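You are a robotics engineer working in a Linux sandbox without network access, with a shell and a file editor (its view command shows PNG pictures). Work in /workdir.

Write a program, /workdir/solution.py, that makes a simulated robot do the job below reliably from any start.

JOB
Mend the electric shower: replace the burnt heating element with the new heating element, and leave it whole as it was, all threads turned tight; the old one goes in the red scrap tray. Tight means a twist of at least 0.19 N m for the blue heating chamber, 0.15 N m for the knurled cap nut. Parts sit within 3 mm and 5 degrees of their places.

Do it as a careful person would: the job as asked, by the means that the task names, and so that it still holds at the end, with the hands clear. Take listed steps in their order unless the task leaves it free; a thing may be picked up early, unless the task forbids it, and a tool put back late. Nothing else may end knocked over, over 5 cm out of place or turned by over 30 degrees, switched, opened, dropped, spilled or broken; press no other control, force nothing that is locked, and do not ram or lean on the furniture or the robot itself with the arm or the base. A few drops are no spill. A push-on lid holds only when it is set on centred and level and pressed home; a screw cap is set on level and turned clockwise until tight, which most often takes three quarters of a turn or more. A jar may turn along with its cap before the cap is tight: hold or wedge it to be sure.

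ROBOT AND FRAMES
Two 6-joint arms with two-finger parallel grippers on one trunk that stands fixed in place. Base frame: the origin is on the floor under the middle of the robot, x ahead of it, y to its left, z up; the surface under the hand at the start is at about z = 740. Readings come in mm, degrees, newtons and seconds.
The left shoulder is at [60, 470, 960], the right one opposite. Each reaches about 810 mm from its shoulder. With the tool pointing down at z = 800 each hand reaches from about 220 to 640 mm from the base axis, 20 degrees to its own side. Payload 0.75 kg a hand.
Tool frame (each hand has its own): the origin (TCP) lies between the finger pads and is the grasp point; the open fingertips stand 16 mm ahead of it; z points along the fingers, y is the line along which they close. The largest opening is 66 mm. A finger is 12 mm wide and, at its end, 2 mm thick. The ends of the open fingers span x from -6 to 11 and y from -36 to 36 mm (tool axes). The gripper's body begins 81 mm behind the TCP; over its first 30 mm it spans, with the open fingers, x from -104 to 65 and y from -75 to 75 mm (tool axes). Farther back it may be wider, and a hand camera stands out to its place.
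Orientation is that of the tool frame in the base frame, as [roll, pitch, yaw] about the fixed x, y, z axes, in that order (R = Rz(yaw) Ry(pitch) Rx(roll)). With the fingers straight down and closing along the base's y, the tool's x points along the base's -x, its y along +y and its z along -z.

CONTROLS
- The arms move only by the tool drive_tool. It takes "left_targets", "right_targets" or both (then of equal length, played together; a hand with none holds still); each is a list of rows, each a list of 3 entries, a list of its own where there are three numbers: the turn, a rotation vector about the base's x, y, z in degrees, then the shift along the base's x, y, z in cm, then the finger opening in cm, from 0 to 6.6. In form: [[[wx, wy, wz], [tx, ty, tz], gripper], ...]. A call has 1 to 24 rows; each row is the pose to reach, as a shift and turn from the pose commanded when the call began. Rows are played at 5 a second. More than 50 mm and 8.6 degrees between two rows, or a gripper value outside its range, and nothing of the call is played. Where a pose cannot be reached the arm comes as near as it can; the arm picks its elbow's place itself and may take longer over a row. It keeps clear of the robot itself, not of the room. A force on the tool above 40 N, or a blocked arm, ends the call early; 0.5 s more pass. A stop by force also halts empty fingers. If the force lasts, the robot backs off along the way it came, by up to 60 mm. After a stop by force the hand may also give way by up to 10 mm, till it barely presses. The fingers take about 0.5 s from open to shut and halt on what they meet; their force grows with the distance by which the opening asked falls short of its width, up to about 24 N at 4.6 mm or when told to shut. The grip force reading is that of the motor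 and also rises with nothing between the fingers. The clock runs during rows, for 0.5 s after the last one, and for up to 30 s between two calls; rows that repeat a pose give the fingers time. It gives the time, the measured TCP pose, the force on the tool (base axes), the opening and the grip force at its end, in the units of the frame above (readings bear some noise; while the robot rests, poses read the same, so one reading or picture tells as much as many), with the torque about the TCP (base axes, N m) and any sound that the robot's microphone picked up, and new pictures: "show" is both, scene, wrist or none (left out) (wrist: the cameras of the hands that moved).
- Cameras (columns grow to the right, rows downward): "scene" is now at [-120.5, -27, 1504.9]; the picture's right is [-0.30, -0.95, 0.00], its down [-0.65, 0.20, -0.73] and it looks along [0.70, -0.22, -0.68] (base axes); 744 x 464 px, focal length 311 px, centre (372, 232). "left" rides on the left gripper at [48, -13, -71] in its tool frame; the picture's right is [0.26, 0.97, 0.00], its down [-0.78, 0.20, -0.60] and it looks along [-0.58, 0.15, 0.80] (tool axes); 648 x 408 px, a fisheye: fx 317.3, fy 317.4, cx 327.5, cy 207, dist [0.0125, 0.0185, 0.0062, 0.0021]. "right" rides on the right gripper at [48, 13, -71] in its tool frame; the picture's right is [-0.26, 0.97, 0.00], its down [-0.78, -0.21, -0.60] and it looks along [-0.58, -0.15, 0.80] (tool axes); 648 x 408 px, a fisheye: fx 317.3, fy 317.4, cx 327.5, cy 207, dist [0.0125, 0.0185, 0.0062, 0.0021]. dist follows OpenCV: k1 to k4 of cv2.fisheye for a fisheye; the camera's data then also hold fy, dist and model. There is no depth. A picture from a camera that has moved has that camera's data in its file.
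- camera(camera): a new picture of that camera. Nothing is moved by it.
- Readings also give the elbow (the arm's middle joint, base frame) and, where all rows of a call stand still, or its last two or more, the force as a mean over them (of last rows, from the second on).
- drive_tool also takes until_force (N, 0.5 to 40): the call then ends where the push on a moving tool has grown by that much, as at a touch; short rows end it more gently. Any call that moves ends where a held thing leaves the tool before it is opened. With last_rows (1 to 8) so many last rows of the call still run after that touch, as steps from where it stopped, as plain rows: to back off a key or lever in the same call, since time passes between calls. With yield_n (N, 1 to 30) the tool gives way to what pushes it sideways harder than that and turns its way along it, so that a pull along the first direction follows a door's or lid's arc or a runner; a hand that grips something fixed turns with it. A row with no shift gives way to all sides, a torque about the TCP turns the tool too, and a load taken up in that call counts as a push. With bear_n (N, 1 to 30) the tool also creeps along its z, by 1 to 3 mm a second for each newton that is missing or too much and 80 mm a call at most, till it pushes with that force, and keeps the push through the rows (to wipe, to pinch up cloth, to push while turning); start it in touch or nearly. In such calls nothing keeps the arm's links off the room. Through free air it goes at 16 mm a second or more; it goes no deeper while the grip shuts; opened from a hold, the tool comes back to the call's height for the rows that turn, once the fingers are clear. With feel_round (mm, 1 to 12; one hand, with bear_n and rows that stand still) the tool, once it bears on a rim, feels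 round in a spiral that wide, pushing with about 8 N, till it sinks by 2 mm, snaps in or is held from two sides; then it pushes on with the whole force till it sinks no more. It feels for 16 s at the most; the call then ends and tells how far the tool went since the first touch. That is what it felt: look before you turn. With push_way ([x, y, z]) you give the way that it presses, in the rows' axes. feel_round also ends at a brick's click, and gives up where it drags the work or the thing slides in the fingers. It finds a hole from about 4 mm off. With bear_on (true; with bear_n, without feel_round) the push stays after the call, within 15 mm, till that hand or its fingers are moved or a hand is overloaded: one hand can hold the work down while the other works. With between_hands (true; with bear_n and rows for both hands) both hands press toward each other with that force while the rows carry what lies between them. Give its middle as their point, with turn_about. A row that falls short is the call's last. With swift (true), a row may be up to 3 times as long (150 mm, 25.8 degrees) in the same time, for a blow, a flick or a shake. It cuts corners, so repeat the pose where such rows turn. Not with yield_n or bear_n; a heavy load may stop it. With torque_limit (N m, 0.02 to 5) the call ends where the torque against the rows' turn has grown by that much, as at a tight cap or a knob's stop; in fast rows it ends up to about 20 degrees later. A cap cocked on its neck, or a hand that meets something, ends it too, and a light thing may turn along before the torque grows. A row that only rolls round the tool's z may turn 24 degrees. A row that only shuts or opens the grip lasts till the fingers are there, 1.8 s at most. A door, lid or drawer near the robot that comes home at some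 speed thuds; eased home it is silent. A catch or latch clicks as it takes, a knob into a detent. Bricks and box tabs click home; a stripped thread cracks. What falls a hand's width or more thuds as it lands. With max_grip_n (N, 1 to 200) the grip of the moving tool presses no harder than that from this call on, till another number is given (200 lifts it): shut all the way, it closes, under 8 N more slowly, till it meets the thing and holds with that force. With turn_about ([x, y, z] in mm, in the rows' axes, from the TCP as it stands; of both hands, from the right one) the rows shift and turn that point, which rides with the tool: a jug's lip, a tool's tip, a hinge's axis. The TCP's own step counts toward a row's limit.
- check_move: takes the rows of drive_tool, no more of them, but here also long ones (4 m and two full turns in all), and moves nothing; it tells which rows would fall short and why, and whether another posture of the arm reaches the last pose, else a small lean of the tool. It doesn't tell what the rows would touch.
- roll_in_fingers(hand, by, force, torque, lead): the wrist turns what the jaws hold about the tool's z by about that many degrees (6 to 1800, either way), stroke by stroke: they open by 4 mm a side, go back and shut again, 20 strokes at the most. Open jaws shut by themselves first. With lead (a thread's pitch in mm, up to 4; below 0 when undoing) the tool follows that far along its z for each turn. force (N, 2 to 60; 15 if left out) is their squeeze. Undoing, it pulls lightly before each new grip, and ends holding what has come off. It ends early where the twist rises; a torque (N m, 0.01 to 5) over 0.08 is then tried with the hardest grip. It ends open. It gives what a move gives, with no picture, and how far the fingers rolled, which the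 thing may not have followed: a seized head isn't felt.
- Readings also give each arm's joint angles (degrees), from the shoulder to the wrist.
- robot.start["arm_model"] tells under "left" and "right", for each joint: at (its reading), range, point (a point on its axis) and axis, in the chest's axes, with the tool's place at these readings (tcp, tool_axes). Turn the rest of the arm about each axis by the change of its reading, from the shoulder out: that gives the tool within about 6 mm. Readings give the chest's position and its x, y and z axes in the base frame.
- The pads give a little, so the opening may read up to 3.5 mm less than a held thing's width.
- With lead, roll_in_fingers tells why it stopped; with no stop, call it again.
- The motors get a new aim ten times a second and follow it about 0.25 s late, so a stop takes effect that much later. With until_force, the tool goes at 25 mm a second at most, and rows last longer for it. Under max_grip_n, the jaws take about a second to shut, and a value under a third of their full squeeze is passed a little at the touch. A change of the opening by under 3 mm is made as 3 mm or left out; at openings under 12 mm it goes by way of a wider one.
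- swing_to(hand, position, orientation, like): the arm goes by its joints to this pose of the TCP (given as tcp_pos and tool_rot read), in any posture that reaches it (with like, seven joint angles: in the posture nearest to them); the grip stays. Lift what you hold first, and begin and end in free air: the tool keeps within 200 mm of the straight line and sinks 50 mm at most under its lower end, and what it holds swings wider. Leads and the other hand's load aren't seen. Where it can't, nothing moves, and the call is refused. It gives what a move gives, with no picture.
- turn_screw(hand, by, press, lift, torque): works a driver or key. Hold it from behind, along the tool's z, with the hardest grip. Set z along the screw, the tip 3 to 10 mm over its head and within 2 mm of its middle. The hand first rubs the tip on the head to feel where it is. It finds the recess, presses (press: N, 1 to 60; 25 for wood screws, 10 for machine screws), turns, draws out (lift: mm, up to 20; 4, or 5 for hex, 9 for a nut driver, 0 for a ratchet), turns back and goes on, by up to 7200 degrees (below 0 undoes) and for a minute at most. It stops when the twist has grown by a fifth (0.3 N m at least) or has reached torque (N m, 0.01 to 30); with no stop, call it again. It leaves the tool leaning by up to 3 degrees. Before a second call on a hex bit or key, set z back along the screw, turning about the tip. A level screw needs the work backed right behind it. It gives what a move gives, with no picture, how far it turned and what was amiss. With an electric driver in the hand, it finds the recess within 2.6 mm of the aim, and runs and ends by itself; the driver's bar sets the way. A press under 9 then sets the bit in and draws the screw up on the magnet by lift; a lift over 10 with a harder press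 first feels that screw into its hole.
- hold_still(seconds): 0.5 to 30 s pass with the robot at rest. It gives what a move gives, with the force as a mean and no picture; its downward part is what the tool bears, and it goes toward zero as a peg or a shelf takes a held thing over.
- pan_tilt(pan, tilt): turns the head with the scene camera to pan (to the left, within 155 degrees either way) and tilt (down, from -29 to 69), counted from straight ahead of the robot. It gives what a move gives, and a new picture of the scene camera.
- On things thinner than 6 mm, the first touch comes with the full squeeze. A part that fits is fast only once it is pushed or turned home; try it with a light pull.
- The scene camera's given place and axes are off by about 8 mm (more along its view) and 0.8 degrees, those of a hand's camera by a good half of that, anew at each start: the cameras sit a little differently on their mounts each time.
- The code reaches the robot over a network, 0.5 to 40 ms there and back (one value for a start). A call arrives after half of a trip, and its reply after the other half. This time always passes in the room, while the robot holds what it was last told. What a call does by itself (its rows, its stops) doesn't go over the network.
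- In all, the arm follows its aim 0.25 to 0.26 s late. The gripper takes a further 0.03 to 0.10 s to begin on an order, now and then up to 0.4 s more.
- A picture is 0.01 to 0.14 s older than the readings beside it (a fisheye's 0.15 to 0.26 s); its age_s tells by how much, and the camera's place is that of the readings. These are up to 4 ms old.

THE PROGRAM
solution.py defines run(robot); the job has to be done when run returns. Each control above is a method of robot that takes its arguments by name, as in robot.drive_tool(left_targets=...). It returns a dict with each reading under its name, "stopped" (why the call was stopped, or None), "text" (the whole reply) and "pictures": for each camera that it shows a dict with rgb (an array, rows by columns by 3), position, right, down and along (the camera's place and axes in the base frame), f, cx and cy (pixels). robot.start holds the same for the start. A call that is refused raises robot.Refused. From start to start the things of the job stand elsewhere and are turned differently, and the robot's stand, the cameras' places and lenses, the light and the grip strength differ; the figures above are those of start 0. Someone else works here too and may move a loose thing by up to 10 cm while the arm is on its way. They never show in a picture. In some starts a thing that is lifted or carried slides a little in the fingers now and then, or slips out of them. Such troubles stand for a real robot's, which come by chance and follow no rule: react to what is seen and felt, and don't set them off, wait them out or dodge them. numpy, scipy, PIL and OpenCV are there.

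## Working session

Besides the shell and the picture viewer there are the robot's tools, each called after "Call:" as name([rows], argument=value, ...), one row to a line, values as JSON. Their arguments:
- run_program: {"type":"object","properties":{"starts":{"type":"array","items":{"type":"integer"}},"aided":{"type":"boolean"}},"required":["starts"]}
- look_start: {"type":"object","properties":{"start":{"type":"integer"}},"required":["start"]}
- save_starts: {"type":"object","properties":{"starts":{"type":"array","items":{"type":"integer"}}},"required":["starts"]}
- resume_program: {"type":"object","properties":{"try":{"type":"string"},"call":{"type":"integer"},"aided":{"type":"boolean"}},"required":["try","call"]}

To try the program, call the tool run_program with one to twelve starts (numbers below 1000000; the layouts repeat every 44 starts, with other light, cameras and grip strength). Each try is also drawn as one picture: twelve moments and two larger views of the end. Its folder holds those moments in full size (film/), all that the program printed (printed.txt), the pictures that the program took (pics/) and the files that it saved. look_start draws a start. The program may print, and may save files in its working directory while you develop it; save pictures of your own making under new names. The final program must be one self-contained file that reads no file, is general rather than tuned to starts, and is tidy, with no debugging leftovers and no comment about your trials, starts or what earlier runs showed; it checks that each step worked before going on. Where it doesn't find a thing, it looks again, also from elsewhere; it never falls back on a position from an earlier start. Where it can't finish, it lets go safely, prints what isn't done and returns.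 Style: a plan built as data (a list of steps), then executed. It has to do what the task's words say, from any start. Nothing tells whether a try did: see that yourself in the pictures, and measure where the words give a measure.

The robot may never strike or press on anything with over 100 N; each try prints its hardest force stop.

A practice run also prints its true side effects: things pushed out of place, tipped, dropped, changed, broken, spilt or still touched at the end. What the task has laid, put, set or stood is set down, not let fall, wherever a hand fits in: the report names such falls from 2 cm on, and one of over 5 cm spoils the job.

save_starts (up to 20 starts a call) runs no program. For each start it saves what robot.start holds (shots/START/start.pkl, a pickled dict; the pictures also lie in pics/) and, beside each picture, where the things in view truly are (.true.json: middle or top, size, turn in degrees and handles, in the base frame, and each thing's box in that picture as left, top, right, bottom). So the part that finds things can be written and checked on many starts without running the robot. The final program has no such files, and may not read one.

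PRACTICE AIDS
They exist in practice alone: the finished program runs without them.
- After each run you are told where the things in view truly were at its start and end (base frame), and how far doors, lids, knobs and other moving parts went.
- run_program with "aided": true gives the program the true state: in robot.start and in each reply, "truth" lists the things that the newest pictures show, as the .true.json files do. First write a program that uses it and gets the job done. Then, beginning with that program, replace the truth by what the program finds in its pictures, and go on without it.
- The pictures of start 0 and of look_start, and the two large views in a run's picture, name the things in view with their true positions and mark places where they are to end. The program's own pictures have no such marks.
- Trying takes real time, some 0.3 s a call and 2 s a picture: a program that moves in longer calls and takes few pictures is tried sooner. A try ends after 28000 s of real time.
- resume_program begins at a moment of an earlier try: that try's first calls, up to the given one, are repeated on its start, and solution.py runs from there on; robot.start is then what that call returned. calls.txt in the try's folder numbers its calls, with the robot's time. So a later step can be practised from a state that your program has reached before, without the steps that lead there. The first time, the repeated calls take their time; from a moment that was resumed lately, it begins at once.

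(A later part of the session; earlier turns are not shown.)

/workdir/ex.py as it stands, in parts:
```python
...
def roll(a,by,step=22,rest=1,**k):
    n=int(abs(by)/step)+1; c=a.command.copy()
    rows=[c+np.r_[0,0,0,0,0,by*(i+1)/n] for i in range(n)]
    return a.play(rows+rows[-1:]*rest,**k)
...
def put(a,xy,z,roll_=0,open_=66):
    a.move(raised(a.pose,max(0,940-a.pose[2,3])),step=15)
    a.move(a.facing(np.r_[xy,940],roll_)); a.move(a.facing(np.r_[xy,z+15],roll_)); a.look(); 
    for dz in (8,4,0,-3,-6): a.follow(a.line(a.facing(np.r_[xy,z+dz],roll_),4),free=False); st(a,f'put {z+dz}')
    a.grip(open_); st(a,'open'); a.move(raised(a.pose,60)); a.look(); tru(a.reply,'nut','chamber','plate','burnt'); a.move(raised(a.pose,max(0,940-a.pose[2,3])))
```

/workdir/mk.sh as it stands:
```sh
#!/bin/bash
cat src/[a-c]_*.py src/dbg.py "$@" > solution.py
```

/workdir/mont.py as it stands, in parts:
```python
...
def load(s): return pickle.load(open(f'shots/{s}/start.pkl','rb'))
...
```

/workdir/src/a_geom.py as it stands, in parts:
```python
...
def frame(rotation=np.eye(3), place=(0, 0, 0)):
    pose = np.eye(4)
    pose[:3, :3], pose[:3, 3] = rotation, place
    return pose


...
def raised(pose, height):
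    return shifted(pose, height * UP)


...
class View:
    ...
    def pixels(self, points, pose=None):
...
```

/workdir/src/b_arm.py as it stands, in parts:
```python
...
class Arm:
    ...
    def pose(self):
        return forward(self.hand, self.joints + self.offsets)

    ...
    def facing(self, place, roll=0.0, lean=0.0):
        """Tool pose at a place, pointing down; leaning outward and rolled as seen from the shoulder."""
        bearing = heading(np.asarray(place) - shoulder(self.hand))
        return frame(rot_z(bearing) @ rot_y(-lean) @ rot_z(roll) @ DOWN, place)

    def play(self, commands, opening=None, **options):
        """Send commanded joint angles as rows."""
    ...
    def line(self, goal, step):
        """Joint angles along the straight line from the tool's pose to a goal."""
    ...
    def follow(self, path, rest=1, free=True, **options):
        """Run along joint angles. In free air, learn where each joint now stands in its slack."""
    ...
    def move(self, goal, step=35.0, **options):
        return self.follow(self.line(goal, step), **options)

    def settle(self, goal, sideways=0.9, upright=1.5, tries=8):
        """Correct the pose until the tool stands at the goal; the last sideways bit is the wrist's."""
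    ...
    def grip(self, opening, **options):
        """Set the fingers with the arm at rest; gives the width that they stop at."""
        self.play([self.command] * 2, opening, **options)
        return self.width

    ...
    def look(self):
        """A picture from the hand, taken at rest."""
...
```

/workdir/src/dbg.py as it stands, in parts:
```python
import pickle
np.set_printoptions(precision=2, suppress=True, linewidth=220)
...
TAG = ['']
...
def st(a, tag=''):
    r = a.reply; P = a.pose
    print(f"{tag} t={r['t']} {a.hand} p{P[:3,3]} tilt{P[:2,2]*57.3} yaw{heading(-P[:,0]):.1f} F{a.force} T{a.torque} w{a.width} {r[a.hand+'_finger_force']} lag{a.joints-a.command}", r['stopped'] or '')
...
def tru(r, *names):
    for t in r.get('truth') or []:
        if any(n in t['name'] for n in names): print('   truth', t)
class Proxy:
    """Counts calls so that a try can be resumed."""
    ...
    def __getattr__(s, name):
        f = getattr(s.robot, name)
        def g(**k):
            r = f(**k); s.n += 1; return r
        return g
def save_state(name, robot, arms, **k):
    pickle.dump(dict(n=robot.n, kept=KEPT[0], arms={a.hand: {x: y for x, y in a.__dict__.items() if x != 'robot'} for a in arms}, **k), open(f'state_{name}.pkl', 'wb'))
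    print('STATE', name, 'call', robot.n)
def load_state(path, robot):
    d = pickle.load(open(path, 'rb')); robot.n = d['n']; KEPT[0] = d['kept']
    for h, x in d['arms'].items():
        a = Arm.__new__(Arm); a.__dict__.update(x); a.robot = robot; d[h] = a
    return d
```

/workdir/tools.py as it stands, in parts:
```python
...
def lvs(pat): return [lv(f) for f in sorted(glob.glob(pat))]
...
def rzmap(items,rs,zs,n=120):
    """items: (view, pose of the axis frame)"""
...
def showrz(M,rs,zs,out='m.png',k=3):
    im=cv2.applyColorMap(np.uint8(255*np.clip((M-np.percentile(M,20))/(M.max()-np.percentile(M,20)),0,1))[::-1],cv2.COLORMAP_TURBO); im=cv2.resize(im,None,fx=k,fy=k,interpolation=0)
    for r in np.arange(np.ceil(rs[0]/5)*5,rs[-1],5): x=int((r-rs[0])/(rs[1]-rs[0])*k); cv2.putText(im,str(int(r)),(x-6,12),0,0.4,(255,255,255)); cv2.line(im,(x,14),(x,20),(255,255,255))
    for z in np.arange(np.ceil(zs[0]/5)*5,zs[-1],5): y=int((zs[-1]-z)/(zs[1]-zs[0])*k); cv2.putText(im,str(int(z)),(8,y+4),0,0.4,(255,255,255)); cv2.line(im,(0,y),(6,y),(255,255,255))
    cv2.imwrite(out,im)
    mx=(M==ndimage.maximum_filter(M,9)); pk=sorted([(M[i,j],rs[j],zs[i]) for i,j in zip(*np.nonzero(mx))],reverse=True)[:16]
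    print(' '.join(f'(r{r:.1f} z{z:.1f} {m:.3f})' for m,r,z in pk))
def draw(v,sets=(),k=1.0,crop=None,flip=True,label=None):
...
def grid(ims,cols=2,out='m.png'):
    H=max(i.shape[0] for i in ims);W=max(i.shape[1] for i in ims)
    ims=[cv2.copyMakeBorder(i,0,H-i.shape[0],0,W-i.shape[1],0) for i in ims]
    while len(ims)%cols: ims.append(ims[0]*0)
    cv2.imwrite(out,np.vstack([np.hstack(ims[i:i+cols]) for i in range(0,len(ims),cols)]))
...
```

```bash
cd /workdir && cat ex.py e8.py tools.py
```

```text
def startup(robot):
    a=Arm(robot,'left')
    T={t['name']:t for t in robot.start['truth']}
    c=np.r_[T['knurled cap nut']['centre'][:2],HOLES_HIGH]
    S=[]
    for z,roll,lean,side in ((935,0,0,0),(925,-75,0,0),(925,75,0,0),(925,0,15,0),(925,0,0,18),(925,0,0,-18),(910,0,0,0)):
        G=a.facing(np.r_[c[:2],z],roll,lean); G[:3,:3]=turn(level(heading(c-shoulder('left')))*side)@G[:3,:3]
        a.move(G); v=a.look(); p=find_plate(v,c,30); S.append((v,inv(v.pose)@p))
    P=calibrate(a,S); print(six_of(P))
    return a,P
def roll(a,by,step=22,rest=1,**k):
    n=int(abs(by)/step)+1; c=a.command.copy()
    rows=[c+np.r_[0,0,0,0,0,by*(i+1)/n] for i in range(n)]
    return a.play(rows+rows[-1:]*rest,**k)
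def unscrew(a,c,z,width,pitch,strokes=8):
    # left J6 rising = counter-clockwise from above
    G=a.facing(np.r_[c[:2],z+25],-150); a.grip(min(66,width+16)); a.move(G); a.settle(G)
    for i in range(strokes):
        G=a.facing(np.r_[c[:2],z+i*pitch*300/360],-150); a.move(G,step=8); a.settle(G); st(a,'at')
        a.grip(0); st(a,'grip'); z0=a.pose[2,3]
        if i==0:
            for j in range(4): roll(a,3); st(a,'  break')
            roll(a,288)
        else: roll(a,300)
        st(a,'rolled'); c0=a.command.copy(); z1=a.pose[2,3]
        a.follow(a.line(raised(a.pose,7),3),free=False); st(a,'pull'); tru(a.reply,'nut','chamber')
        if a.pose[2,3]-z1>4: return True
        a.play([c0]); a.grip(min(66,width+16)); roll(a,-300)
def put(a,xy,z,roll_=0,open_=66):
    a.move(raised(a.pose,max(0,940-a.pose[2,3])),step=15)
    a.move(a.facing(np.r_[xy,940],roll_)); a.move(a.facing(np.r_[xy,z+15],roll_)); a.look(); 
    for dz in (8,4,0,-3,-6): a.follow(a.line(a.facing(np.r_[xy,z+dz],roll_),4),free=False); st(a,f'put {z+dz}')
    a.grip(open_); st(a,'open'); a.move(raised(a.pose,60)); a.look(); tru(a.reply,'nut','chamber','plate','burnt'); a.move(raised(a.pose,max(0,940-a.pose[2,3])))
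def run(robot):
    robot=Proxy(robot)
    a,P=startup(robot); c=P[:3,3]
    save_state('cal',robot,[a],P=P)
    TAG[0]='nut'
    unscrew(a,c,878,36,1.5)
    a.move(raised(a.pose,15),step=5); a.look(); tru(a.reply,'nut')
    put(a,(290,260),760)
    save_state('nut',robot,[a],P=P)
    TAG[0]='plate'
    G=a.facing(np.r_[c[:2],940]); a.move(G); G=a.facing(np.r_[c[:2],890]); a.move(G); a.look()
    G=a.facing(np.r_[c[:2],863]); a.move(G,step=8); a.settle(G); a.grip(0); st(a,'grip')
    for i in range(4): a.move(raised(a.pose,8),step=4); st(a,'lift')
    a.look(); tru(a.reply,'plate')
    put(a,(420,330),863-81)
    TAG[0]='cham'
    for z,r,l in ((940,0,0),(900,0,0),(900,80,0),(900,-80,0),(890,0,25)):
        a.move(a.facing(np.r_[c[:2],z],r,l)); a.look()
    tru(a.reply,'')
    save_state('plate',robot,[a],P=P)
import sys,glob,os,importlib.util
src=''.join(open(f).read() for f in sorted(glob.glob('/workdir/src/[a-z]_*.py')))+open('/workdir/src/dbg.py').read()
exec(src)
def lv(f):
    d=pickle.load(open(f,'rb')); v=View.__new__(View); v.__dict__.update(d); v.file=f; return v
def lvs(pat): return [lv(f) for f in sorted(glob.glob(pat))]
def circ(r,z,n=120):
    a=np.arange(n)*2*np.pi/n; return np.c_[r*np.cos(a),r*np.sin(a),np.full(n,float(z))]
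def rzmap(items,rs,zs,n=120):
    """items: (view, pose of the axis frame)"""
    M=np.zeros((len(zs),len(rs)));W=M.copy()
    a=np.arange(n)*2*np.pi/n
    for v,P in items:
        g=cv2.GaussianBlur(np.log(v.rgb.astype(np.float32)+20),(0,0),0.7)
        X=np.stack([rs[None,:,None]*np.cos(a)+0*zs[:,None,None],rs[None,:,None]*np.sin(a)+0*zs[:,None,None],zs[:,None,None]+0*rs[None,:,None]+0*a],-1)
        uv=v.pixels(carry(P,X)); t=np.roll(uv,-1,2)-np.roll(uv,1,2); nn=np.stack([t[...,1],-t[...,0]],-1); nn/=norm(nn,axis=-1,keepdims=True)+1e-9
        d=sample(g,uv+nn*0.7)-sample(g,uv-nn*0.7); d=ndimage.uniform_filter1d(d,7,axis=2,mode='wrap')
        ok=v.shows(uv); M+=(np.minimum(np.abs(d).max(-1),0.06)*ok).sum(2); W+=ok.sum(2)
    return M/np.maximum(W,1)
def showrz(M,rs,zs,out='m.png',k=3):
    im=cv2.applyColorMap(np.uint8(255*np.clip((M-np.percentile(M,20))/(M.max()-np.percentile(M,20)),0,1))[::-1],cv2.COLORMAP_TURBO); im=cv2.resize(im,None,fx=k,fy=k,interpolation=0)
    for r in np.arange(np.ceil(rs[0]/5)*5,rs[-1],5): x=int((r-rs[0])/(rs[1]-rs[0])*k); cv2.putText(im,str(int(r)),(x-6,12),0,0.4,(255,255,255)); cv2.line(im,(x,14),(x,20),(255,255,255))
    for z in np.arange(np.ceil(zs[0]/5)*5,zs[-1],5): y=int((zs[-1]-z)/(zs[1]-zs[0])*k); cv2.putText(im,str(int(z)),(8,y+4),0,0.4,(255,255,255)); cv2.line(im,(0,y),(6,y),(255,255,255))
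    cv2.imwrite(out,im)
    mx=(M==ndimage.maximum_filter(M,9)); pk=sorted([(M[i,j],rs[j],zs[i]) for i,j in zip(*np.nonzero(mx))],reverse=True)[:16]
    print(' '.join(f'(r{r:.1f} z{z:.1f} {m:.3f})' for m,r,z in pk))
def draw(v,sets=(),k=1.0,crop=None,flip=True,label=None):
    im=v.rgb[:,:,::-1].copy(); o=np.zeros(2)
    if crop is not None:
        c,h=crop; x0=int(np.clip(c[0]-h,0,im.shape[1]-2*h)); y0=int(np.clip(c[1]-h,0,im.shape[0]-2*h)); im=im[y0:y0+2*h,x0:x0+2*h]; o=np.array([x0,y0])
    im=cv2.resize(im,None,fx=k,fy=k,interpolation=cv2.INTER_CUBIC if k>=1 else cv2.INTER_AREA)
    for i,X in enumerate(sets):
        X=np.asarray(X); uv=v.pixels(X) if X.shape[-1]==3 else X
        for p in (uv.reshape(-1,2)-o+0.5)*k-0.5:
            if np.abs(p).max()<1e4: cv2.circle(im,(int(round(p[0]*16)),int(round(p[1]*16))),14,[(0,255,0),(0,0,255),(255,0,255),(255,255,0),(0,255,255)][i%5],-1,cv2.LINE_AA,4)
    if flip and v.dist is not None: im=im[::-1,::-1].copy()
    cv2.putText(im,label or os.path.basename(getattr(v,'file','    '))[:-4],(4,14),0,0.5,(0,255,255),1)
    return im
def grid(ims,cols=2,out='m.png'):
    H=max(i.shape[0] for i in ims);W=max(i.shape[1] for i in ims)
    ims=[cv2.copyMakeBorder(i,0,H-i.shape[0],0,W-i.shape[1],0) for i in ims]
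    while len(ims)%cols: ims.append(ims[0]*0)
    cv2.imwrite(out,np.vstack([np.hstack(ims[i:i+cols]) for i in range(0,len(ims),cols)]))
if __name__=='__main__':
    grid([draw(lv(f),k=float(sys.argv[2])) for f in sys.argv[3:]],int(sys.argv[1]))
def start(s): return pickle.load(open(f'/workdir/shots/{s}/start.pkl','rb'))
def truth(s):
    import json
    T={}
    for c in ('scene','left','right'):
        for t in json.load(open(f'/workdir/shots/{s}/pics/000_{c}.true.json'))['things']: T[t['name']]=t
    return T
def plan_view(v,z=740,x=(150,800),y=(-450,600),res=1.5):
    X=np.stack(np.meshgrid(np.arange(x[1],x[0],-res),np.arange(y[1],y[0],-res),[z],indexing='ij'),-1)[:,:,0]
    uv=v.pixels(X); im=sample(v.rgb,uv)*v.shows(uv)[...,None]; im=im[:,:,::-1].astype(np.uint8).copy()
    for gx in range(200,x[1],100): cv2.putText(im,str(gx),(0,int((x[1]-gx)/res)),0,0.4,(0,255,255))
    for gy in range(-400,y[1],100):
        cv2.putText(im,str(gy),(int((y[1]-gy)/res),10),0,0.4,(0,255,255))
        for gx in range(200,x[1],100): cv2.circle(im,(int((y[1]-gy)/res),int((x[1]-gx)/res)),1,(0,255,255),-1)
    return im
```

```bash
cd /workdir && ls runs/012_start4 && python3 tools.py 3 0.75 runs/012_start4/v01[4-9]*.pkl && tail -30 runs/012_start4/printed.txt
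```

```text
calls.txt
film
film.png
pics
printed.txt
solution.py
state_cal.pkl
state_nut.pkl
state_plate.pkl
v001_.pkl
v002_.pkl
v003_.pkl
v004_.pkl
v005_.pkl
v006_.pkl
v007_.pkl
v008_nut.pkl
v009_nut.pkl
v010_nut.pkl
v011_plate.pkl
v012_plate.pkl
v013_plate.pkl
v014_plate.pkl
v015_cham.pkl
v016_cham.pkl
v017_cham.pkl
v018_cham.pkl
v019_cham.pkl
open t=165.6 left p[289.16 259.41 757.79] tilt[-0.14  0.  ] yaw-41.9 F[-0.5  0.   0.1] T[-0.03 -0.1  -0.06] w65.9 0.1 lag[ 0.3  -0.39 -0.08  0.04  1.11  0.64] 
   truth {'name': 'grey spray plate', 'centre': [425.0, 145.0, 840.0], 'size': [120.0, 120.0, 37.0], 'yaw': -90.0, 'tilt': 0, 'foot_top_z': [821.0, 858.0]}
   truth {'name': 'blue heating chamber', 'centre': [425.0, 145.0, 828.0], 'size': [56.0, 56.0, 80.0], 'yaw': -90.0, 'tilt': 0, 'foot_top_z': [788.0, 868.0]}
   truth {'name': 'knurled cap nut', 'centre': [292.0, 258.0, 750.0], 'size': [36.0, 36.0, 19.0], 'yaw': 3.0, 'tilt': 0, 'foot_top_z': [740.0, 759.0]}
STATE nut call 117
grip t=175.9 left p[420.75 146.89 861.71] tilt[ 0.04 -0.12] yaw-41.3 F[-0.6  0.1  4.3] T[-0.15  0.1  -0.03] w42.0 29.0 lag[ 0.17  0.41 -0.01 -0.06  0.23  0.09] 
lift t=177.3 left p[420.27 147.91 868.8 ] tilt[-0.26  0.19] yaw-41.3 F[ 0.4 -0.2 -2.4] T[-0.04 -0.01 -0.02] w42.0 29.0 lag[ 0.13  2.    0.7  -0.09 -0.15  0.06] 
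lift t=178.6 left p[420.13 148.06 877.12] tilt[-0.24  0.17] yaw-41.3 F[ 0.4 -0.7 -3.2] T[-0.05 -0.06  0.02] w42.0 29.5 lag[ 0.13  2.    0.7  -0.1  -0.15  0.06] 
lift t=179.9 left p[420.1  147.84 884.34] tilt[-0.25  0.17] yaw-41.3 F[ 0.4 -0.8 -2.5] T[-0.02 -0.05  0.01] w42.0 29.2 lag[ 0.15  2.    0.7  -0.09 -0.15  0.07] 
lift t=181.2 left p[420.48 147.58 892.9 ] tilt[-0.21  0.14] yaw-41.3 F[ 0.6 -0.5 -1.8] T[-0.03 -0.08  0.  ] w42.0 29.2 lag[ 0.14  2.    0.7  -0.09 -0.15  0.07] 
   truth {'name': 'grey spray plate', 'centre': [424.0, 145.0, 871.0], 'size': [120.0, 120.0, 37.0], 'yaw': -90.0, 'tilt': 0, 'foot_top_z': [852.0, 890.0]}
put 790 t=188.8 left p[419.68 329.77 789.57] tilt[-0.33 -0.13] yaw-21.3 F[0.6 0.  0.5] T[ 0.01  0.06 -0.01] w42.0 29.1 lag[ 0.1   0.45 -0.21  0.19  0.57 -0.19] 
put 786 t=189.7 left p[419.65 329.91 786.01] tilt[-0.33 -0.12] yaw-21.2 F[-0.3  1.1 -0.3] T[0.05 0.06 0.03] w42.0 28.9 lag[-0.21  0.38 -0.21  0.55  0.64 -0.49] 
put 782 t=190.8 left p[420.07 329.81 782.06] tilt[-0.22 -0.16] yaw-21.2 F[ 0.9 -0.8  0.7] T[-0.03  0.05  0.03] w42.0 29.6 lag[-0.21  0.37 -0.21  0.55  0.53 -0.5 ] 
put 779 t=191.8 left p[420.27 329.67 780.99] tilt[-0.12 -0.2 ] yaw-21.2 F[0.  1.4 8.2] T[-0.25  0.23 -0.03] w42.0 29.6 lag[-0.21  0.08 -0.2   0.56  0.71 -0.5 ] 
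put 776 t=192.9 left p[420.48 329.63 780.88] tilt[-0.04 -0.17] yaw-21.2 F[-4.1  1.4 15.5] T[-0.01  0.19 -0.02] w42.0 29.2 lag[-0.18 -0.33 -0.23  0.48  1.09 -0.47] 
open t=195.3 left p[420.66 329.88 781.09] tilt[-0.02 -0.05] yaw-21.3 F[-0.1  0.8 -0.3] T[-0.05 -0.02 -0.01] w65.9 0.1 lag[-0.17 -0.34 -0.27  0.3   1.16 -0.35] 
   truth {'name': 'grey spray plate', 'centre': [425.0, 327.0, 758.0], 'size': [120.0, 120.0, 37.0], 'yaw': -70.0, 'tilt': 0, 'foot_top_z': [740.0, 777.0]}
   truth {'name': 'blue heating chamber', 'centre': [425.0, 145.0, 828.0], 'size': [56.0, 56.0, 80.0], 'yaw': -90.0, 'tilt': 0, 'foot_top_z': [788.0, 868.0]}
   truth {'name': 'knurled cap nut', 'centre': [292.0, 258.0, 750.0], 'size': [36.0, 36.0, 19.0], 'yaw': 3.0, 'tilt': 0, 'foot_top_z': [740.0, 759.0]}
   truth {'name': 'grey spray plate', 'centre': [425.0, 327.0, 758.0], 'size': [120.0, 120.0, 37.0], 'yaw': -70.0, 'tilt': 0, 'foot_top_z': [740.0, 777.0]}
   truth {'name': 'new heating element', 'centre': [314.0, 136.0, 749.0], 'size': [28.0, 18.0, 46.0], 'yaw': 166.0, 'tilt': 89, 'foot_top_z': [739.0, 758.0]}
   truth {'name': 'blue heating chamber', 'centre': [425.0, 145.0, 828.0], 'size': [56.0, 56.0, 80.0], 'yaw': -90.0, 'tilt': 0, 'foot_top_z': [788.0, 868.0]}
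   truth {'name': 'knurled cap nut', 'centre': [292.0, 258.0, 750.0], 'size': [36.0, 36.0, 19.0], 'yaw': 3.0, 'tilt': 0, 'foot_top_z': [740.0, 759.0]}
   truth {'name': 'scrap', 'top': [356.0, -16.0, 744.0], 'size': [79.0, 114.0], 'yaw': 148.0}
   truth {'name': 'red scrap tray', 'centre': [356.0, -16.0, 752.0], 'size': [85.0, 120.0, 24.0], 'yaw': 148.0, 'tilt': 0, 'foot_top_z': [740.0, 764.0]}
   truth {'name': 'leaflet', 'centre': [713.0, 194.0, 873.0], 'size': [420.0, 193.0, 265.0], 'yaw': -96.0, 'tilt': 0, 'foot_top_z': [740.0, 1005.0]}
   truth {'name': 'notched timber block', 'centre': [310.0, -300.0, 765.0], 'size': [108.0, 46.0, 50.0], 'yaw': -86.0, 'tilt': 0, 'foot_top_z': [740.0, 790.0]}
   truth {'name': 'red grommet', 'centre': [480.0, -260.0, 749.0], 'size': [34.0, 34.0, 18.0], 'yaw': -90.0, 'tilt': 0, 'foot_top_z': [740.0, 758.0]}
STATE plate call 161
```

View /workdir/m.png

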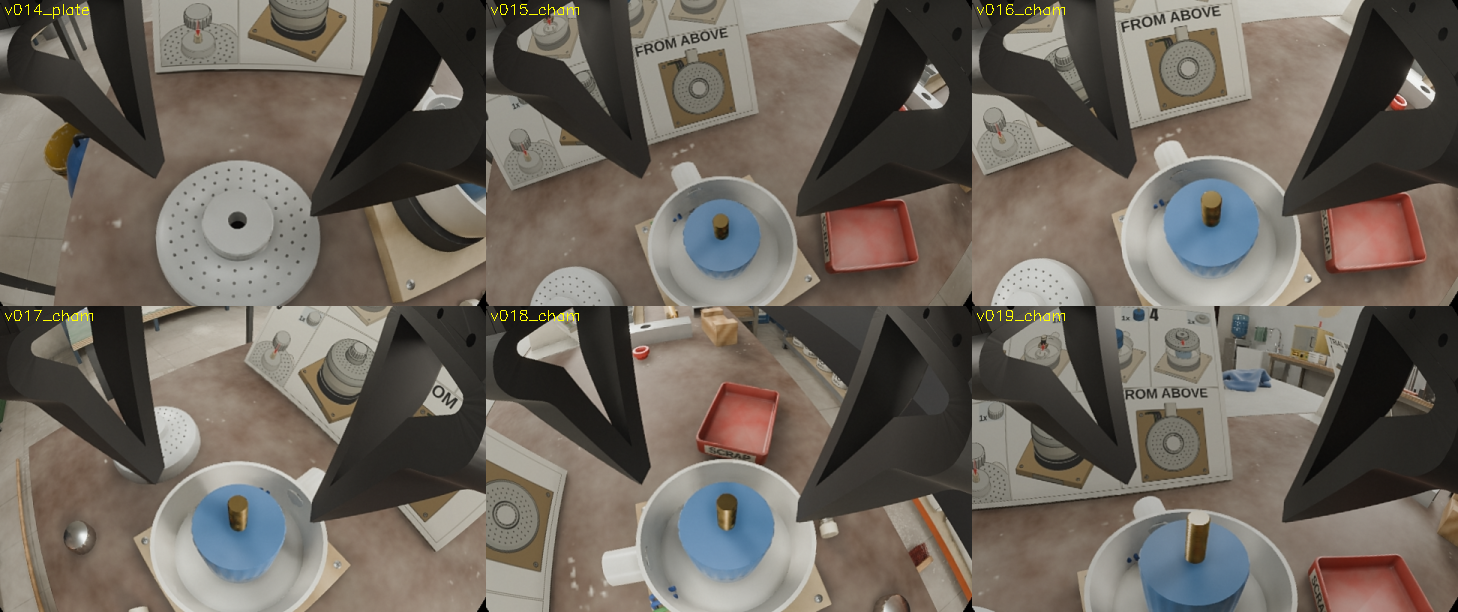

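```bash
cd /workdir && cat > t1.py <<'E'
from tools import *
d=pickle.load(open('runs/012_start4/state_plate.pkl','rb')); P=d['P']
V=lvs('runs/012_start4/v01[5-9]*.pkl')
A=frame(np.eye(3),np.r_[P[:2,3],0])
rs=np.arange(2,65,0.25); zs=np.arange(775,875,0.25)
M=rzmap([(v,A) for v in V],rs,zs); showrz(M,rs,zs,k=2)
E
python3 t1.py
```

```text
(r60.2 z820.0 0.059) (r4.8 z869.0 0.059) (r27.2 z841.2 0.057) (r5.2 z845.0 0.056) (r4.5 z843.2 0.056) (r5.0 z841.2 0.056) (r5.2 z846.5 0.056) (r2.5 z837.5 0.055) (r2.0 z834.0 0.055) (r3.0 z835.5 0.055) (r57.0 z820.0 0.054) (r5.2 z865.5 0.054) (r4.2 z837.8 0.054) (r2.0 z854.8 0.051) (r5.8 z859.2 0.048) (r5.2 z854.8 0.046)
```

View /workdir/m.png

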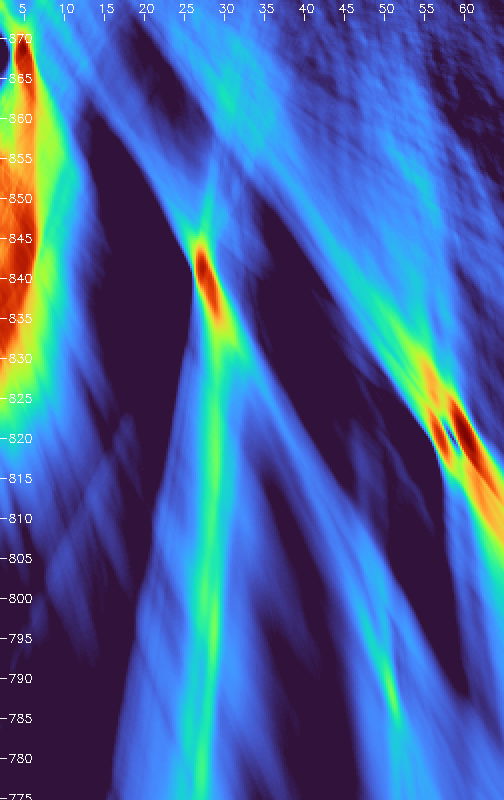

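```bash
cd /workdir && python3 - <<'E'
s=open('src/dbg.py').read()
s=s.replace('''        def g(**k):
            r = f(**k); s.n += 1; return r
''','''        def g(**k):
            t0 = time.time(); r = f(**k); s.n += 1
            e = SPENT.setdefault(name, [0, 0.0]); e[0] += 1; e[1] += round(time.time() - t0, 2)
            return r
''').replace('import pickle','import pickle, time\nSPENT = {}')
open('src/dbg.py','w').write(s)
E
cat > e9.py <<'E'
def run(robot):
    robot=Proxy(robot)
    d=load_state('/workdir/runs/012_start4/state_plate.pkl',robot); a=d['left']; P=d['P']; c=P[:3,3]
    TAG[0]='cham'
    z=836
    G=a.facing(np.r_[c[:2],885],-150); a.move(G); a.settle(G); a.look()
    for i in range(8):
        G=a.facing(np.r_[c[:2],z],-150); a.move(G,step=10); a.settle(G); st(a,'at')
        if i==0: a.look()
        a.grip(0); st(a,'grip'); z0=a.pose[2,3]
        if i==0:
            for j in range(4): roll(a,3); st(a,'  break')
            roll(a,138)
        else: roll(a,150)
        st(a,'half'); tru(a.reply,'chamber'); roll(a,150)
        st(a,'rolled'); tru(a.reply,'chamber'); c0=a.command.copy(); z1=a.pose[2,3]
        a.follow(a.line(raised(a.pose,3),3),free=False); st(a,'pull'); tru(a.reply,'chamber')
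        if a.pose[2,3]-z1>1.8 and a.force[2]>-5:
            a.follow(a.line(raised(a.pose,4),3),free=False); st(a,'pull2'); tru(a.reply,'chamber')
            if a.force[2]>-6: break
        a.play([c0]); a.grip(66); 
        cc=a.command.copy(); a.play([cc+np.r_[0,0,0,0,0,-300*(j+1)/13] for j in range(13)])
        z+=2
    print(SPENT)
    for i in range(5): a.move(raised(a.pose,12),step=6); st(a,'lift')
    a.look(); tru(a.reply,'chamber','element')
    save_state('chamup',robot,[a],P=P)
    put(a,(320,350),z-48)
    TAG[0]='elem'
    for z,r,l in ((900,0,0),(860,0,0),(860,80,0),(860,-80,0),(860,150,0),(860,0,25)):
        a.move(a.facing(np.r_[c[:2],z],r,l)); a.look()
    tru(a.reply,'element','chamber','shower')
    save_state('cham',robot,[a],P=P)
    print(SPENT)
E
./mk.sh ex.py e9.py
```

```text
(no output)
```

Call:
resume_program(try="012_start4", call=161, aided=true)

```text
start 4: the program crashed; ended at 316 s after 76 calls; force stops 0; side effects: none; picture: runs/013_start4/film.png
truly, at the start (base frame, mm): grey spray plate middle [425.0, 145.0, 840.0], turned -90.0 degrees; new heating element middle [314.0, 136.0, 749.0], turned 166.0 degrees; knurled cap nut middle [425.0, 145.0, 868.0], turned -90.0 degrees; scrap top [356.0, -16.0, 744.0], turned 148.0 degrees; red scrap tray middle [356.0, -16.0, 752.0], turned 148.0 degrees; notched timber block middle [310.0, -300.0, 765.0], turned -86.0 degrees; red grommet middle [480.0, -260.0, 749.0], turned -90.0 degrees
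truly, at the end (base frame, mm): grey spray plate middle [425.0, 327.0, 758.0], turned -70.0 degrees; new heating element middle [314.0, 136.0, 749.0], turned 166.0 degrees; blue heating chamber middle [323.0, 349.0, 780.0], turned -43.0 degrees; knurled cap nut middle [292.0, 258.0, 750.0], turned 3.0 degrees; burnt heating element middle [425.0, 145.0, 811.0], turned -90.0 degrees; scrap top [356.0, -16.0, 744.0], turned 148.0 degrees; red scrap tray middle [356.0, -16.0, 752.0], turned 148.0 degrees; leaflet middle [713.0, 194.0, 873.0], turned -96.0 degrees; notched timber block middle [310.0, -300.0, 765.0], turned -86.0 degrees; red grommet middle [480.0, -260.0, 749.0], turned -90.0 degrees
6  2.    0.7   0.2  -0.15  0.18] 
   truth {'name': 'new heating element', 'centre': [314.0, 136.0, 749.0], 'size': [28.0, 18.0, 46.0], 'yaw': 166.0, 'tilt': 89, 'foot_top_z': [739.0, 758.0]}
   truth {'name': 'blue heating chamber', 'centre': [426.0, 144.0, 901.0], 'size': [56.0, 56.0, 80.0], 'yaw': 91.0, 'tilt': 1, 'foot_top_z': [861.0, 942.0]}
STATE chamup call 209
put 800 t=291.7 left p[319.69 349.86 799.55] tilt[0.1  0.05] yaw-24.6 F[0.8 0.6 1.2] T[ 0.07  0.   -0.04] w53.3 29.0 lag[-0.01  0.32  0.06 -0.3   0.1   0.23] 
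put 796 t=292.6 left p[319.62 349.83 795.78] tilt[0.01 0.03] yaw-24.7 F[1.1 0.1 0.7] T[ 0.05  0.05 -0.04] w53.3 29.2 lag[ 0.25  0.31  0.13 -0.2   0.23  0.42] 
put 792 t=293.5 left p[320.23 349.67 791.74] tilt[ 0.08 -0.  ] yaw-24.7 F[0.7 0.  1.6] T[0.07 0.05 0.01] w53.3 29.2 lag[ 0.23  0.36  0.15 -0.21  0.18  0.42] 
put 789 t=294.4 left p[319.23 350.97 788.43] tilt[ 0.12 -0.02] yaw-24.7 F[0.8 0.2 1. ] T[ 0.07  0.05 -0.03] w53.3 28.7 lag[ 0.08  0.22  0.29 -0.21 -0.08  0.2 ] 
put 786 t=295.3 left p[319.84 350.46 787.76] tilt[ 0.3  -0.05] yaw-25.5 F[-3.6  3.7 14.3] T[-0.1   0.35 -0.14] w53.3 29.2 lag[-0.13 -0.2   0.96 -0.31  0.25 -0.38] 
open t=297.7 left p[319.45 350.72 787.93] tilt[0.18 0.07] yaw-25.4 F[-0.8  0.6  0.3] T[-0.03 -0.02  0.05] w65.9 0.0 lag[-0.11 -0.22  0.93 -0.41  0.45 -0.18] 
   truth {'name': 'grey spray plate', 'centre': [425.0, 327.0, 758.0], 'size': [120.0, 120.0, 37.0], 'yaw': -70.0, 'tilt': 0, 'foot_top_z': [740.0, 777.0]}
   truth {'name': 'blue heating chamber', 'centre': [323.0, 349.0, 780.0], 'size': [56.0, 56.0, 80.0], 'yaw': -43.0, 'tilt': 0, 'foot_top_z': [740.0, 820.0]}
   truth {'name': 'knurled cap nut', 'centre': [292.0, 258.0, 750.0], 'size': [36.0, 36.0, 19.0], 'yaw': 3.0, 'tilt': 0, 'foot_top_z': [740.0, 759.0]}
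Traceback (most recent call last):
  File "solution.py", line 521, in run
    a.move(a.facing(np.r_[c[:2],z],r,l)); a.look()
    ~~~~~~^^^^^^^^^^^^^^^^^^^^^^^^^^^^^^
  File "solution.py", line 299, in move
    return self.follow(self.line(goal, step), **options)
                       ~~~~~~~~~^^^^^^^^^^^^
  File "solution.py", line 282, in line
    raise Trouble(f"the {self.hand} arm cannot reach {goal[:3, 3].round()}")
<run_path>.Trouble: the left arm cannot reach [422. 147. 860.]
```

```bash
cd /workdir; cat runs/013_start4/printed.txt | cut -c1-200 | head -80; ls runs/013_start4; python3 tools.py 3 0.75 runs/013_start4/v02[0-9]*.pkl
```

```text
at t=228.7 left p[421.86 147.42 835.85] tilt[ 0.4  -0.17] yaw168.4 F[-0.2 -0.4  1.8] T[0.03 0.05 0.01] w65.9 0.0 lag[ 0.15  0.3  -0.05  0.22  0.3  -0.22] 
grip t=231.8 left p[421.24 146.83 834.52] tilt[ 0.39 -0.07] yaw168.4 F[ 0.5 -1.   2.2] T[-0.14  0.03  0.  ] w53.5 29.8 lag[ 0.28  0.45 -0.04  0.14  0.21 -0.1 ] 
  break t=232.8 left p[421.25 146.76 834.53] tilt[ 0.43 -0.04] yaw168.9 F[-0.6  0.7  2.7] T[-0.57  0.06 -0.34] w53.5 28.5 lag[ 0.3   0.46 -0.05  0.08  0.21 -2.48] 
  break t=233.7 left p[421.34 146.77 834.53] tilt[ 0.46 -0.02] yaw171.5 F[0.  0.3 6. ] T[-0.22  0.08 -0.39] w53.5 29.1 lag[ 0.31  0.46 -0.06  0.04  0.2  -2.9 ] 
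  break t=234.6 left p[421.33 146.77 834.53] tilt[ 0.45 -0.02] yaw174.6 F[-0.8  1.   5. ] T[-0.02  0.06 -0.32] w53.5 29.2 lag[ 0.31  0.46 -0.06  0.05  0.21 -2.81] 
  break t=235.5 left p[421.32 146.72 834.54] tilt[0.52 0.03] yaw177.9 F[-0.3  0.5  6.3] T[-0.03  0.04 -0.28] w53.5 28.8 lag[ 0.35  0.46 -0.06 -0.05  0.2  -2.41] 
half t=237.7 left p[422.08 146.64 835.4 ] tilt[0.64 0.02] yaw-42.4 F[-1.9  1.7  9.2] T[ 0.34 -0.19 -0.07] w53.3 28.7 lag[ 0.32  0.43 -0.19 -0.13  0.26 -0.7 ] 
   truth {'name': 'blue heating chamber', 'centre': [425.0, 145.0, 829.0], 'size': [56.0, 56.0, 80.0], 'yaw': 59.0, 'tilt': 0, 'foot_top_z': [789.0, 869.0]}
rolled t=239.8 left p[421.59 147.11 836.28] tilt[0.51 0.09] yaw107.6 F[-3.3  2.8  6.4] T[ 0.13 -0.14 -0.08] w53.3 29.0 lag[ 0.31  0.32 -0.17 -0.09  0.49 -0.71] 
   truth {'name': 'blue heating chamber', 'centre': [425.0, 145.0, 831.0], 'size': [56.0, 56.0, 80.0], 'yaw': -150.0, 'tilt': 0, 'foot_top_z': [791.0, 871.0]}
pull t=240.9 left p[421.07 147.12 836.79] tilt[0.43 0.27] yaw108.1 F[  3.6  -3.7 -21.7] T[-0.2  -0.08 -0.05] w53.3 28.1 lag[ 0.38  2.27  0.74 -0.17 -0.27 -0.1 ] 
   truth {'name': 'blue heating chamber', 'centre': [425.0, 145.0, 831.0], 'size': [56.0, 56.0, 80.0], 'yaw': -149.0, 'tilt': 0, 'foot_top_z': [791.0, 871.0]}
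at t=251.9 left p[422.22 146.03 838.51] tilt[ 0.22 -0.62] yaw168.2 F[ 2.2 -1.8 -0.8] T[ 0.06  0.06 -0.03] w65.9 0.0 lag[ 0.13  1.78  0.28 -0.14  0.3   0.17] 
grip t=253.5 left p[422.69 146.54 838.58] tilt[ 0.3  -0.57] yaw168.2 F[ 1.  -1.4 -0.6] T[0.03 0.07 0.  ] w53.3 28.6 lag[ 0.08  1.76  0.3  -0.24  0.28  0.2 ] 
half t=255.7 left p[421.53 147.42 839.58] tilt[ 0.17 -0.43] yaw-42.7 F[-2.9  1.9  0.5] T[ 0.41 -0.43 -0.07] w53.3 29.1 lag[ 0.1   1.53  0.5  -0.26  0.49 -0.72] 
   truth {'name': 'blue heating chamber', 'centre': [425.0, 145.0, 832.0], 'size': [56.0, 56.0, 80.0], 'yaw': 0.0, 'tilt': 0, 'foot_top_z': [792.0, 872.0]}
rolled t=257.8 left p[421.94 146.13 840.4 ] tilt[ 0.56 -0.67] yaw107.2 F[-2.5  1.   0.1] T[ 0.22 -0.3   0.  ] w53.3 28.9 lag[ 0.22  1.39  0.58 -0.35  0.1  -0.62] 
   truth {'name': 'blue heating chamber', 'centre': [425.0, 145.0, 833.0], 'size': [56.0, 56.0, 80.0], 'yaw': 150.0, 'tilt': 0, 'foot_top_z': [793.0, 873.0]}
pull t=258.9 left p[421.62 146.18 840.66] tilt[ 0.52 -0.62] yaw107.4 F[  2.3  -2.6 -11.6] T[ 0.06 -0.37 -0.03] w53.3 28.8 lag[ 0.24  2.23  0.87 -0.36 -0.49 -0.41] 
   truth {'name': 'blue heating chamber', 'centre': [425.0, 145.0, 833.0], 'size': [56.0, 56.0, 80.0], 'yaw': 150.0, 'tilt': 0, 'foot_top_z': [793.0, 873.0]}
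at t=265.8 left p[421.21 146.69 840.53] tilt[-0.29  0.05] yaw167.9 F[-2.6  2.7 -0.3] T[-0.02 -0.09 -0.02] w65.9 0.1 lag[ 0.17  0.39  0.7  -0.15 -0.15  0.18] 
grip t=267.5 left p[421.34 146.67 840.53] tilt[-0.28  0.07] yaw168.1 F[-3.8  2.7  1.2] T[-0.17 -0.01 -0.08] w53.3 29.3 lag[ 0.17  0.41  0.65 -0.18 -0.11  0.38] 
half t=269.6 left p[422.06 145.94 841.65] tilt[-0.4   0.19] yaw-42.0 F[-2.1  1.8  1.3] T[-0.07 -0.02  0.01] w53.3 28.3 lag[ 0.18  0.6   0.07 -0.18  0.44  0.36] 
   truth {'name': 'blue heating chamber', 'centre': [425.0, 145.0, 834.0], 'size': [56.0, 56.0, 80.0], 'yaw': -59.0, 'tilt': 0, 'foot_top_z': [794.0, 874.0]}
rolled t=271.7 left p[422.54 146.84 841.8 ] tilt[-0.83 -0.03] yaw107.5 F[-4.   3.4  6.8] T[ 0.12 -0.02 -0.09] w53.3 28.7 lag[-0.12  0.66 -0.06  0.31  0.7  -0.72] 
   truth {'name': 'blue heating chamber', 'centre': [426.0, 145.0, 834.0], 'size': [56.0, 56.0, 80.0], 'yaw': 90.0, 'tilt': 1, 'foot_top_z': [794.0, 875.0]}
pull t=272.8 left p[423.22 146.39 845.42] tilt[-0.76  0.  ] yaw108.4 F[ 2.3 -2.2 -1. ] T[ 0.07  0.05 -0.02] w53.3 28.8 lag[-0.1   2.07  0.44  0.23  0.01  0.27] 
   truth {'name': 'blue heating chamber', 'centre': [427.0, 144.0, 838.0], 'size': [56.0, 56.0, 80.0], 'yaw': 91.0, 'tilt': 1, 'foot_top_z': [797.0, 878.0]}
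pull2 t=274.0 left p[422.94 146.57 848.36] tilt[-0.74 -0.02] yaw108.4 F[ 0.4 -0.2 -1.7] T[-0.07 -0.02  0.02] w53.3 29.0 lag[-0.1   2.01  0.9   0.23 -0.39  0.28] 
   truth {'name': 'blue heating chamber', 'centre': [426.0, 144.0, 841.0], 'size': [56.0, 56.0, 80.0], 'yaw': 91.0, 'tilt': 1, 'foot_top_z': [800.0, 881.0]}
{'drive_tool': [38, 114.73], 'camera': [2, 3.8099999999999996]}
lift t=275.3 left p[422.54 146.8  859.54] tilt[-0.72 -0.03] yaw108.3 F[-0.8 -0.2 -2.9] T[-0.03 -0.04 -0.01] w53.3 28.7 lag[-0.09  2.    0.7   0.22 -0.15  0.18] 
lift t=276.6 left p[422.44 146.74 870.76] tilt[-0.78  0.  ] yaw108.3 F[ 1.  -0.7 -1.7] T[ 0.   -0.01 -0.01] w53.3 28.9 lag[-0.08  2.    0.7   0.22 -0.15  0.18] 
lift t=277.9 left p[422.87 146.35 883.47] tilt[-0.71 -0.08] yaw108.3 F[ 1.1  0.  -2.3] T[-0.01 -0.07  0.01] w53.3 29.0 lag[-0.08  2.    0.7   0.22 -0.15  0.18] 
lift t=279.2 left p[422.77 146.27 895.15] tilt[-0.75 -0.05] yaw108.3 F[-0.3 -0.6 -2.5] T[-0.03 -0.05  0.01] w53.3 29.0 lag[-0.07  2.    0.7   0.21 -0.15  0.16] 
lift t=280.6 left p[422.43 146.55 907.61] tilt[-0.74 -0.04] yaw108.3 F[-0.9 -0.1 -2.4] T[-0.02 -0.04 -0.03] w53.3 28.7 lag[-0.06  2.    0.7   0.2  -0.15  0.18] 
   truth {'name': 'new heating element', 'centre': [314.0, 136.0, 749.0], 'size': [28.0, 18.0, 46.0], 'yaw': 166.0, 'tilt': 89, 'foot_top_z': [739.0, 758.0]}
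   truth {'name': 'blue heating chamber', 'centre': [426.0, 144.0, 901.0], 'size': [56.0, 56.0, 80.0], 'yaw': 91.0, 'tilt': 1, 'foot_top_z': [861.0, 942.0]}
STATE chamup call 209
put 800 t=291.7 left p[319.69 349.86 799.55] tilt[0.1  0.05] yaw-24.6 F[0.8 0.6 1.2] T[ 0.07  0.   -0.04] w53.3 29.0 lag[-0.01  0.32  0.06 -0.3   0.1   0.23] 
put 796 t=292.6 left p[319.62 349.83 795.78] tilt[0.01 0.03] yaw-24.7 F[1.1 0.1 0.7] T[ 0.05  0.05 -0.04] w53.3 29.2 lag[ 0.25  0.31  0.13 -0.2   0.23  0.42] 
put 792 t=293.5 left p[320.23 349.67 791.74] tilt[ 0.08 -0.  ] yaw-24.7 F[0.7 0.  1.6] T[0.07 0.05 0.01] w53.3 29.2 lag[ 0.23  0.36  0.15 -0.21  0.18  0.42] 
put 789 t=294.4 left p[319.23 350.97 788.43] tilt[ 0.12 -0.02] yaw-24.7 F[0.8 0.2 1. ] T[ 0.07  0.05 -0.03] w53.3 28.7 lag[ 0.08  0.22  0.29 -0.21 -0.08  0.2 ] 
put 786 t=295.3 left p[319.84 350.46 787.76] tilt[ 0.3  -0.05] yaw-25.5 F[-3.6  3.7 14.3] T[-0.1   0.35 -0.14] w53.3 29.2 lag[-0.13 -0.2   0.96 -0.31  0.25 -0.38] 
open t=297.7 left p[319.45 350.72 787.93] tilt[0.18 0.07] yaw-25.4 F[-0.8  0.6  0.3] T[-0.03 -0.02  0.05] w65.9 0.0 lag[-0.11 -0.22  0.93 -0.41  0.45 -0.18] 
   truth {'name': 'grey spray plate', 'centre': [425.0, 327.0, 758.0], 'size': [120.0, 120.0, 37.0], 'yaw': -70.0, 'tilt': 0, 'foot_top_z': [740.0, 777.0]}
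   truth {'name': 'blue heating chamber', 'centre': [323.0, 349.0, 780.0], 'size': [56.0, 56.0, 80.0], 'yaw': -43.0, 'tilt': 0, 'foot_top_z': [740.0, 820.0]}
   truth {'name': 'knurled cap nut', 'centre': [292.0, 258.0, 750.0], 'size': [36.0, 36.0, 19.0], 'yaw': 3.0, 'tilt': 0, 'foot_top_z': [740.0, 759.0]}
Traceback (most recent call last):
  File "solution.py", line 521, in run
    a.move(a.facing(np.r_[c[:2],z],r,l)); a.look()
    ~~~~~~^^^^^^^^^^^^^^^^^^^^^^^^^^^^^^
  File "solution.py", line 299, in move
    return self.follow(self.line(goal, step), **options)
                       ~~~~~~~~~^^^^^^^^^^^^
  File "solution.py", line 282, in line
    raise Trouble(f"the {self.hand} arm cannot reach {goal[:3, 3].round()}")
<run_path>.Trouble: the left arm cannot reach [422. 147. 860.]
calls.txt
film
film.png
pics
printed.txt
solution.py
state_chamup.pkl
v020_cham.pkl
v021_cham.pkl
v022_cham.pkl
v023_cham.pkl
v024_cham.pkl
v025_elem.pkl
v026_elem.pkl
v027_elem.pkl
v028_elem.pkl
```

View /workdir/m.png

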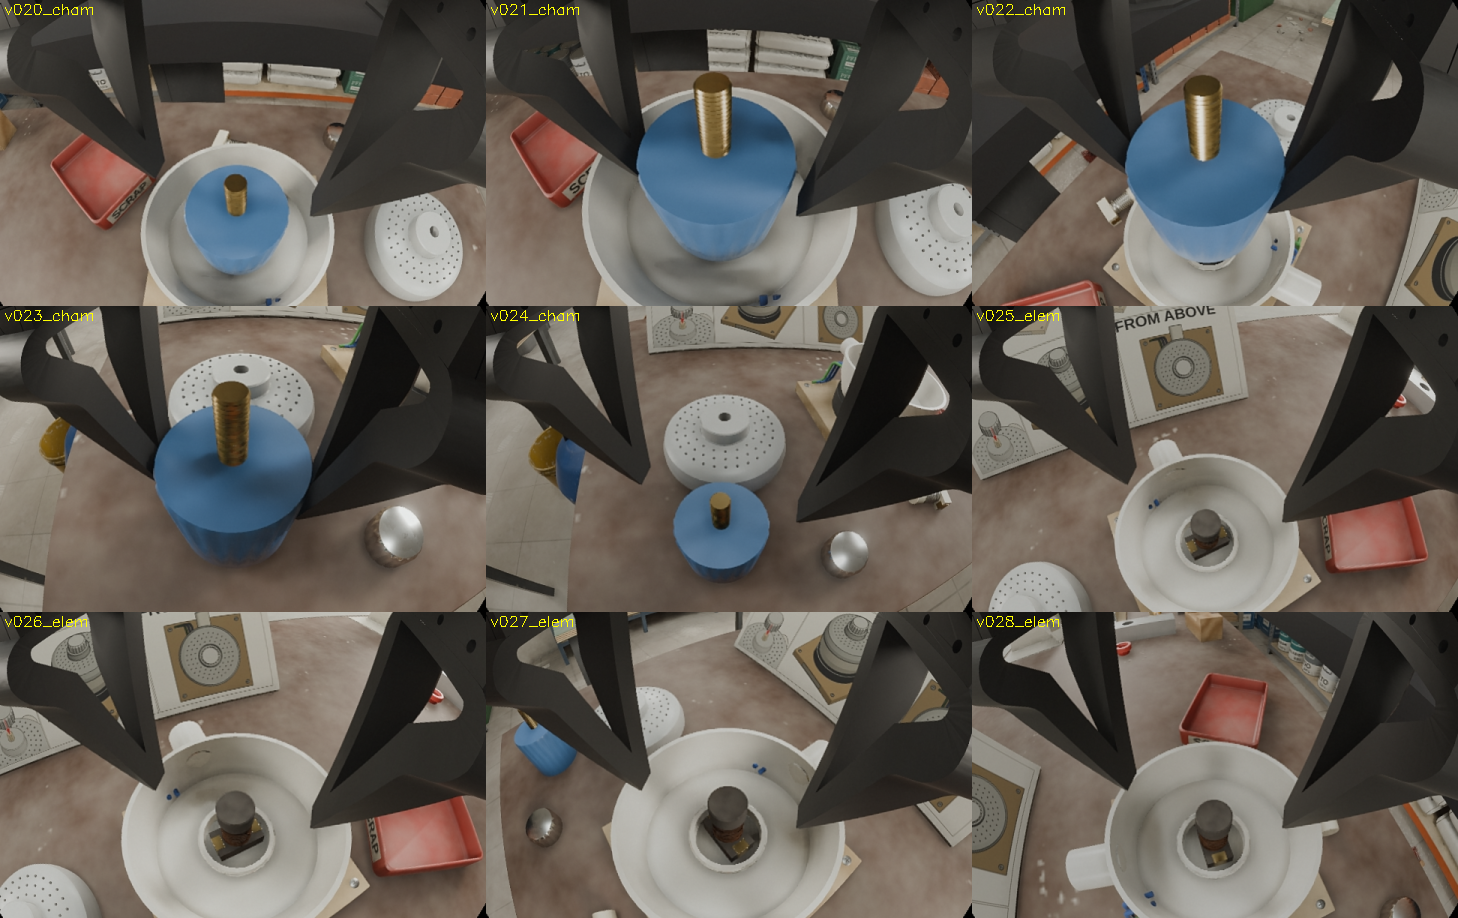

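```bash
cd /workdir && cat > t1.py <<'E'
from tools import *
d=pickle.load(open('runs/012_start4/state_plate.pkl','rb')); P=d['P']
V=lvs('runs/013_start4/v02[5-8]*.pkl')
A=frame(np.eye(3),np.r_[P[:2,3],0])
rs=np.arange(2,35,0.2); zs=np.arange(775,845,0.2)
M=rzmap([(v,A) for v in V],rs,zs); showrz(M,rs,zs,k=2,out='m1.png')
grid([draw(v,k=4,crop=(v.pixels(np.r_[P[:2,3],805]),70)) for v in V[1:]],3)
for t in V[-1].truth: print(t)
E
python3 t1.py
```

```text
(r8.8 z834.4 0.057) (r19.2 z796.8 0.052) (r2.4 z780.8 0.052) (r2.8 z782.8 0.050) (r10.6 z829.6 0.050) (r3.2 z784.8 0.049) (r4.8 z788.8 0.048) (r6.2 z784.4 0.046) (r7.2 z781.6 0.046) (r18.6 z791.0 0.045) (r7.4 z798.8 0.045) (r4.8 z778.6 0.044) (r3.0 z793.4 0.044) (r2.0 z788.2 0.044) (r9.2 z790.0 0.044) (r9.0 z791.8 0.044)
{'name': 'grey spray plate', 'centre': [425.0, 327.0, 758.0], 'size': [120.0, 120.0, 37.0], 'yaw': -70.0, 'tilt': 0, 'foot_top_z': [740.0, 777.0]}
{'name': 'new heating element', 'centre': [314.0, 136.0, 749.0], 'size': [28.0, 18.0, 46.0], 'yaw': 166.0, 'tilt': 89, 'foot_top_z': [739.0, 758.0]}
{'name': 'blue heating chamber', 'centre': [323.0, 349.0, 780.0], 'size': [56.0, 56.0, 80.0], 'yaw': -43.0, 'tilt': 0, 'foot_top_z': [740.0, 820.0]}
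{'name': 'knurled cap nut', 'centre': [292.0, 258.0, 750.0], 'size': [36.0, 36.0, 19.0], 'yaw': 3.0, 'tilt': 0, 'foot_top_z': [740.0, 759.0]}
{'name': 'burnt heating element', 'centre': [425.0, 145.0, 811.0], 'size': [28.0, 18.0, 46.0], 'yaw': -90.0, 'tilt': 0, 'foot_top_z': [788.0, 834.0]}
{'name': 'scrap', 'top': [356.0, -16.0, 744.0], 'size': [79.0, 114.0], 'yaw': 148.0}
{'name': 'red scrap tray', 'centre': [356.0, -16.0, 752.0], 'size': [85.0, 120.0, 24.0], 'yaw': 148.0, 'tilt': 0, 'foot_top_z': [740.0, 764.0]}
{'name': 'leaflet', 'centre': [713.0, 194.0, 873.0], 'size': [420.0, 193.0, 265.0], 'yaw': -96.0, 'tilt': 0, 'foot_top_z': [740.0, 1005.0]}
{'name': 'notched timber block', 'centre': [310.0, -300.0, 765.0], 'size': [108.0, 46.0, 50.0], 'yaw': -86.0, 'tilt': 0, 'foot_top_z': [740.0, 790.0]}
{'name': 'red grommet', 'centre': [480.0, -260.0, 749.0], 'size': [34.0, 34.0, 18.0], 'yaw': -90.0, 'tilt': 0, 'foot_top_z': [740.0, 758.0]}
```

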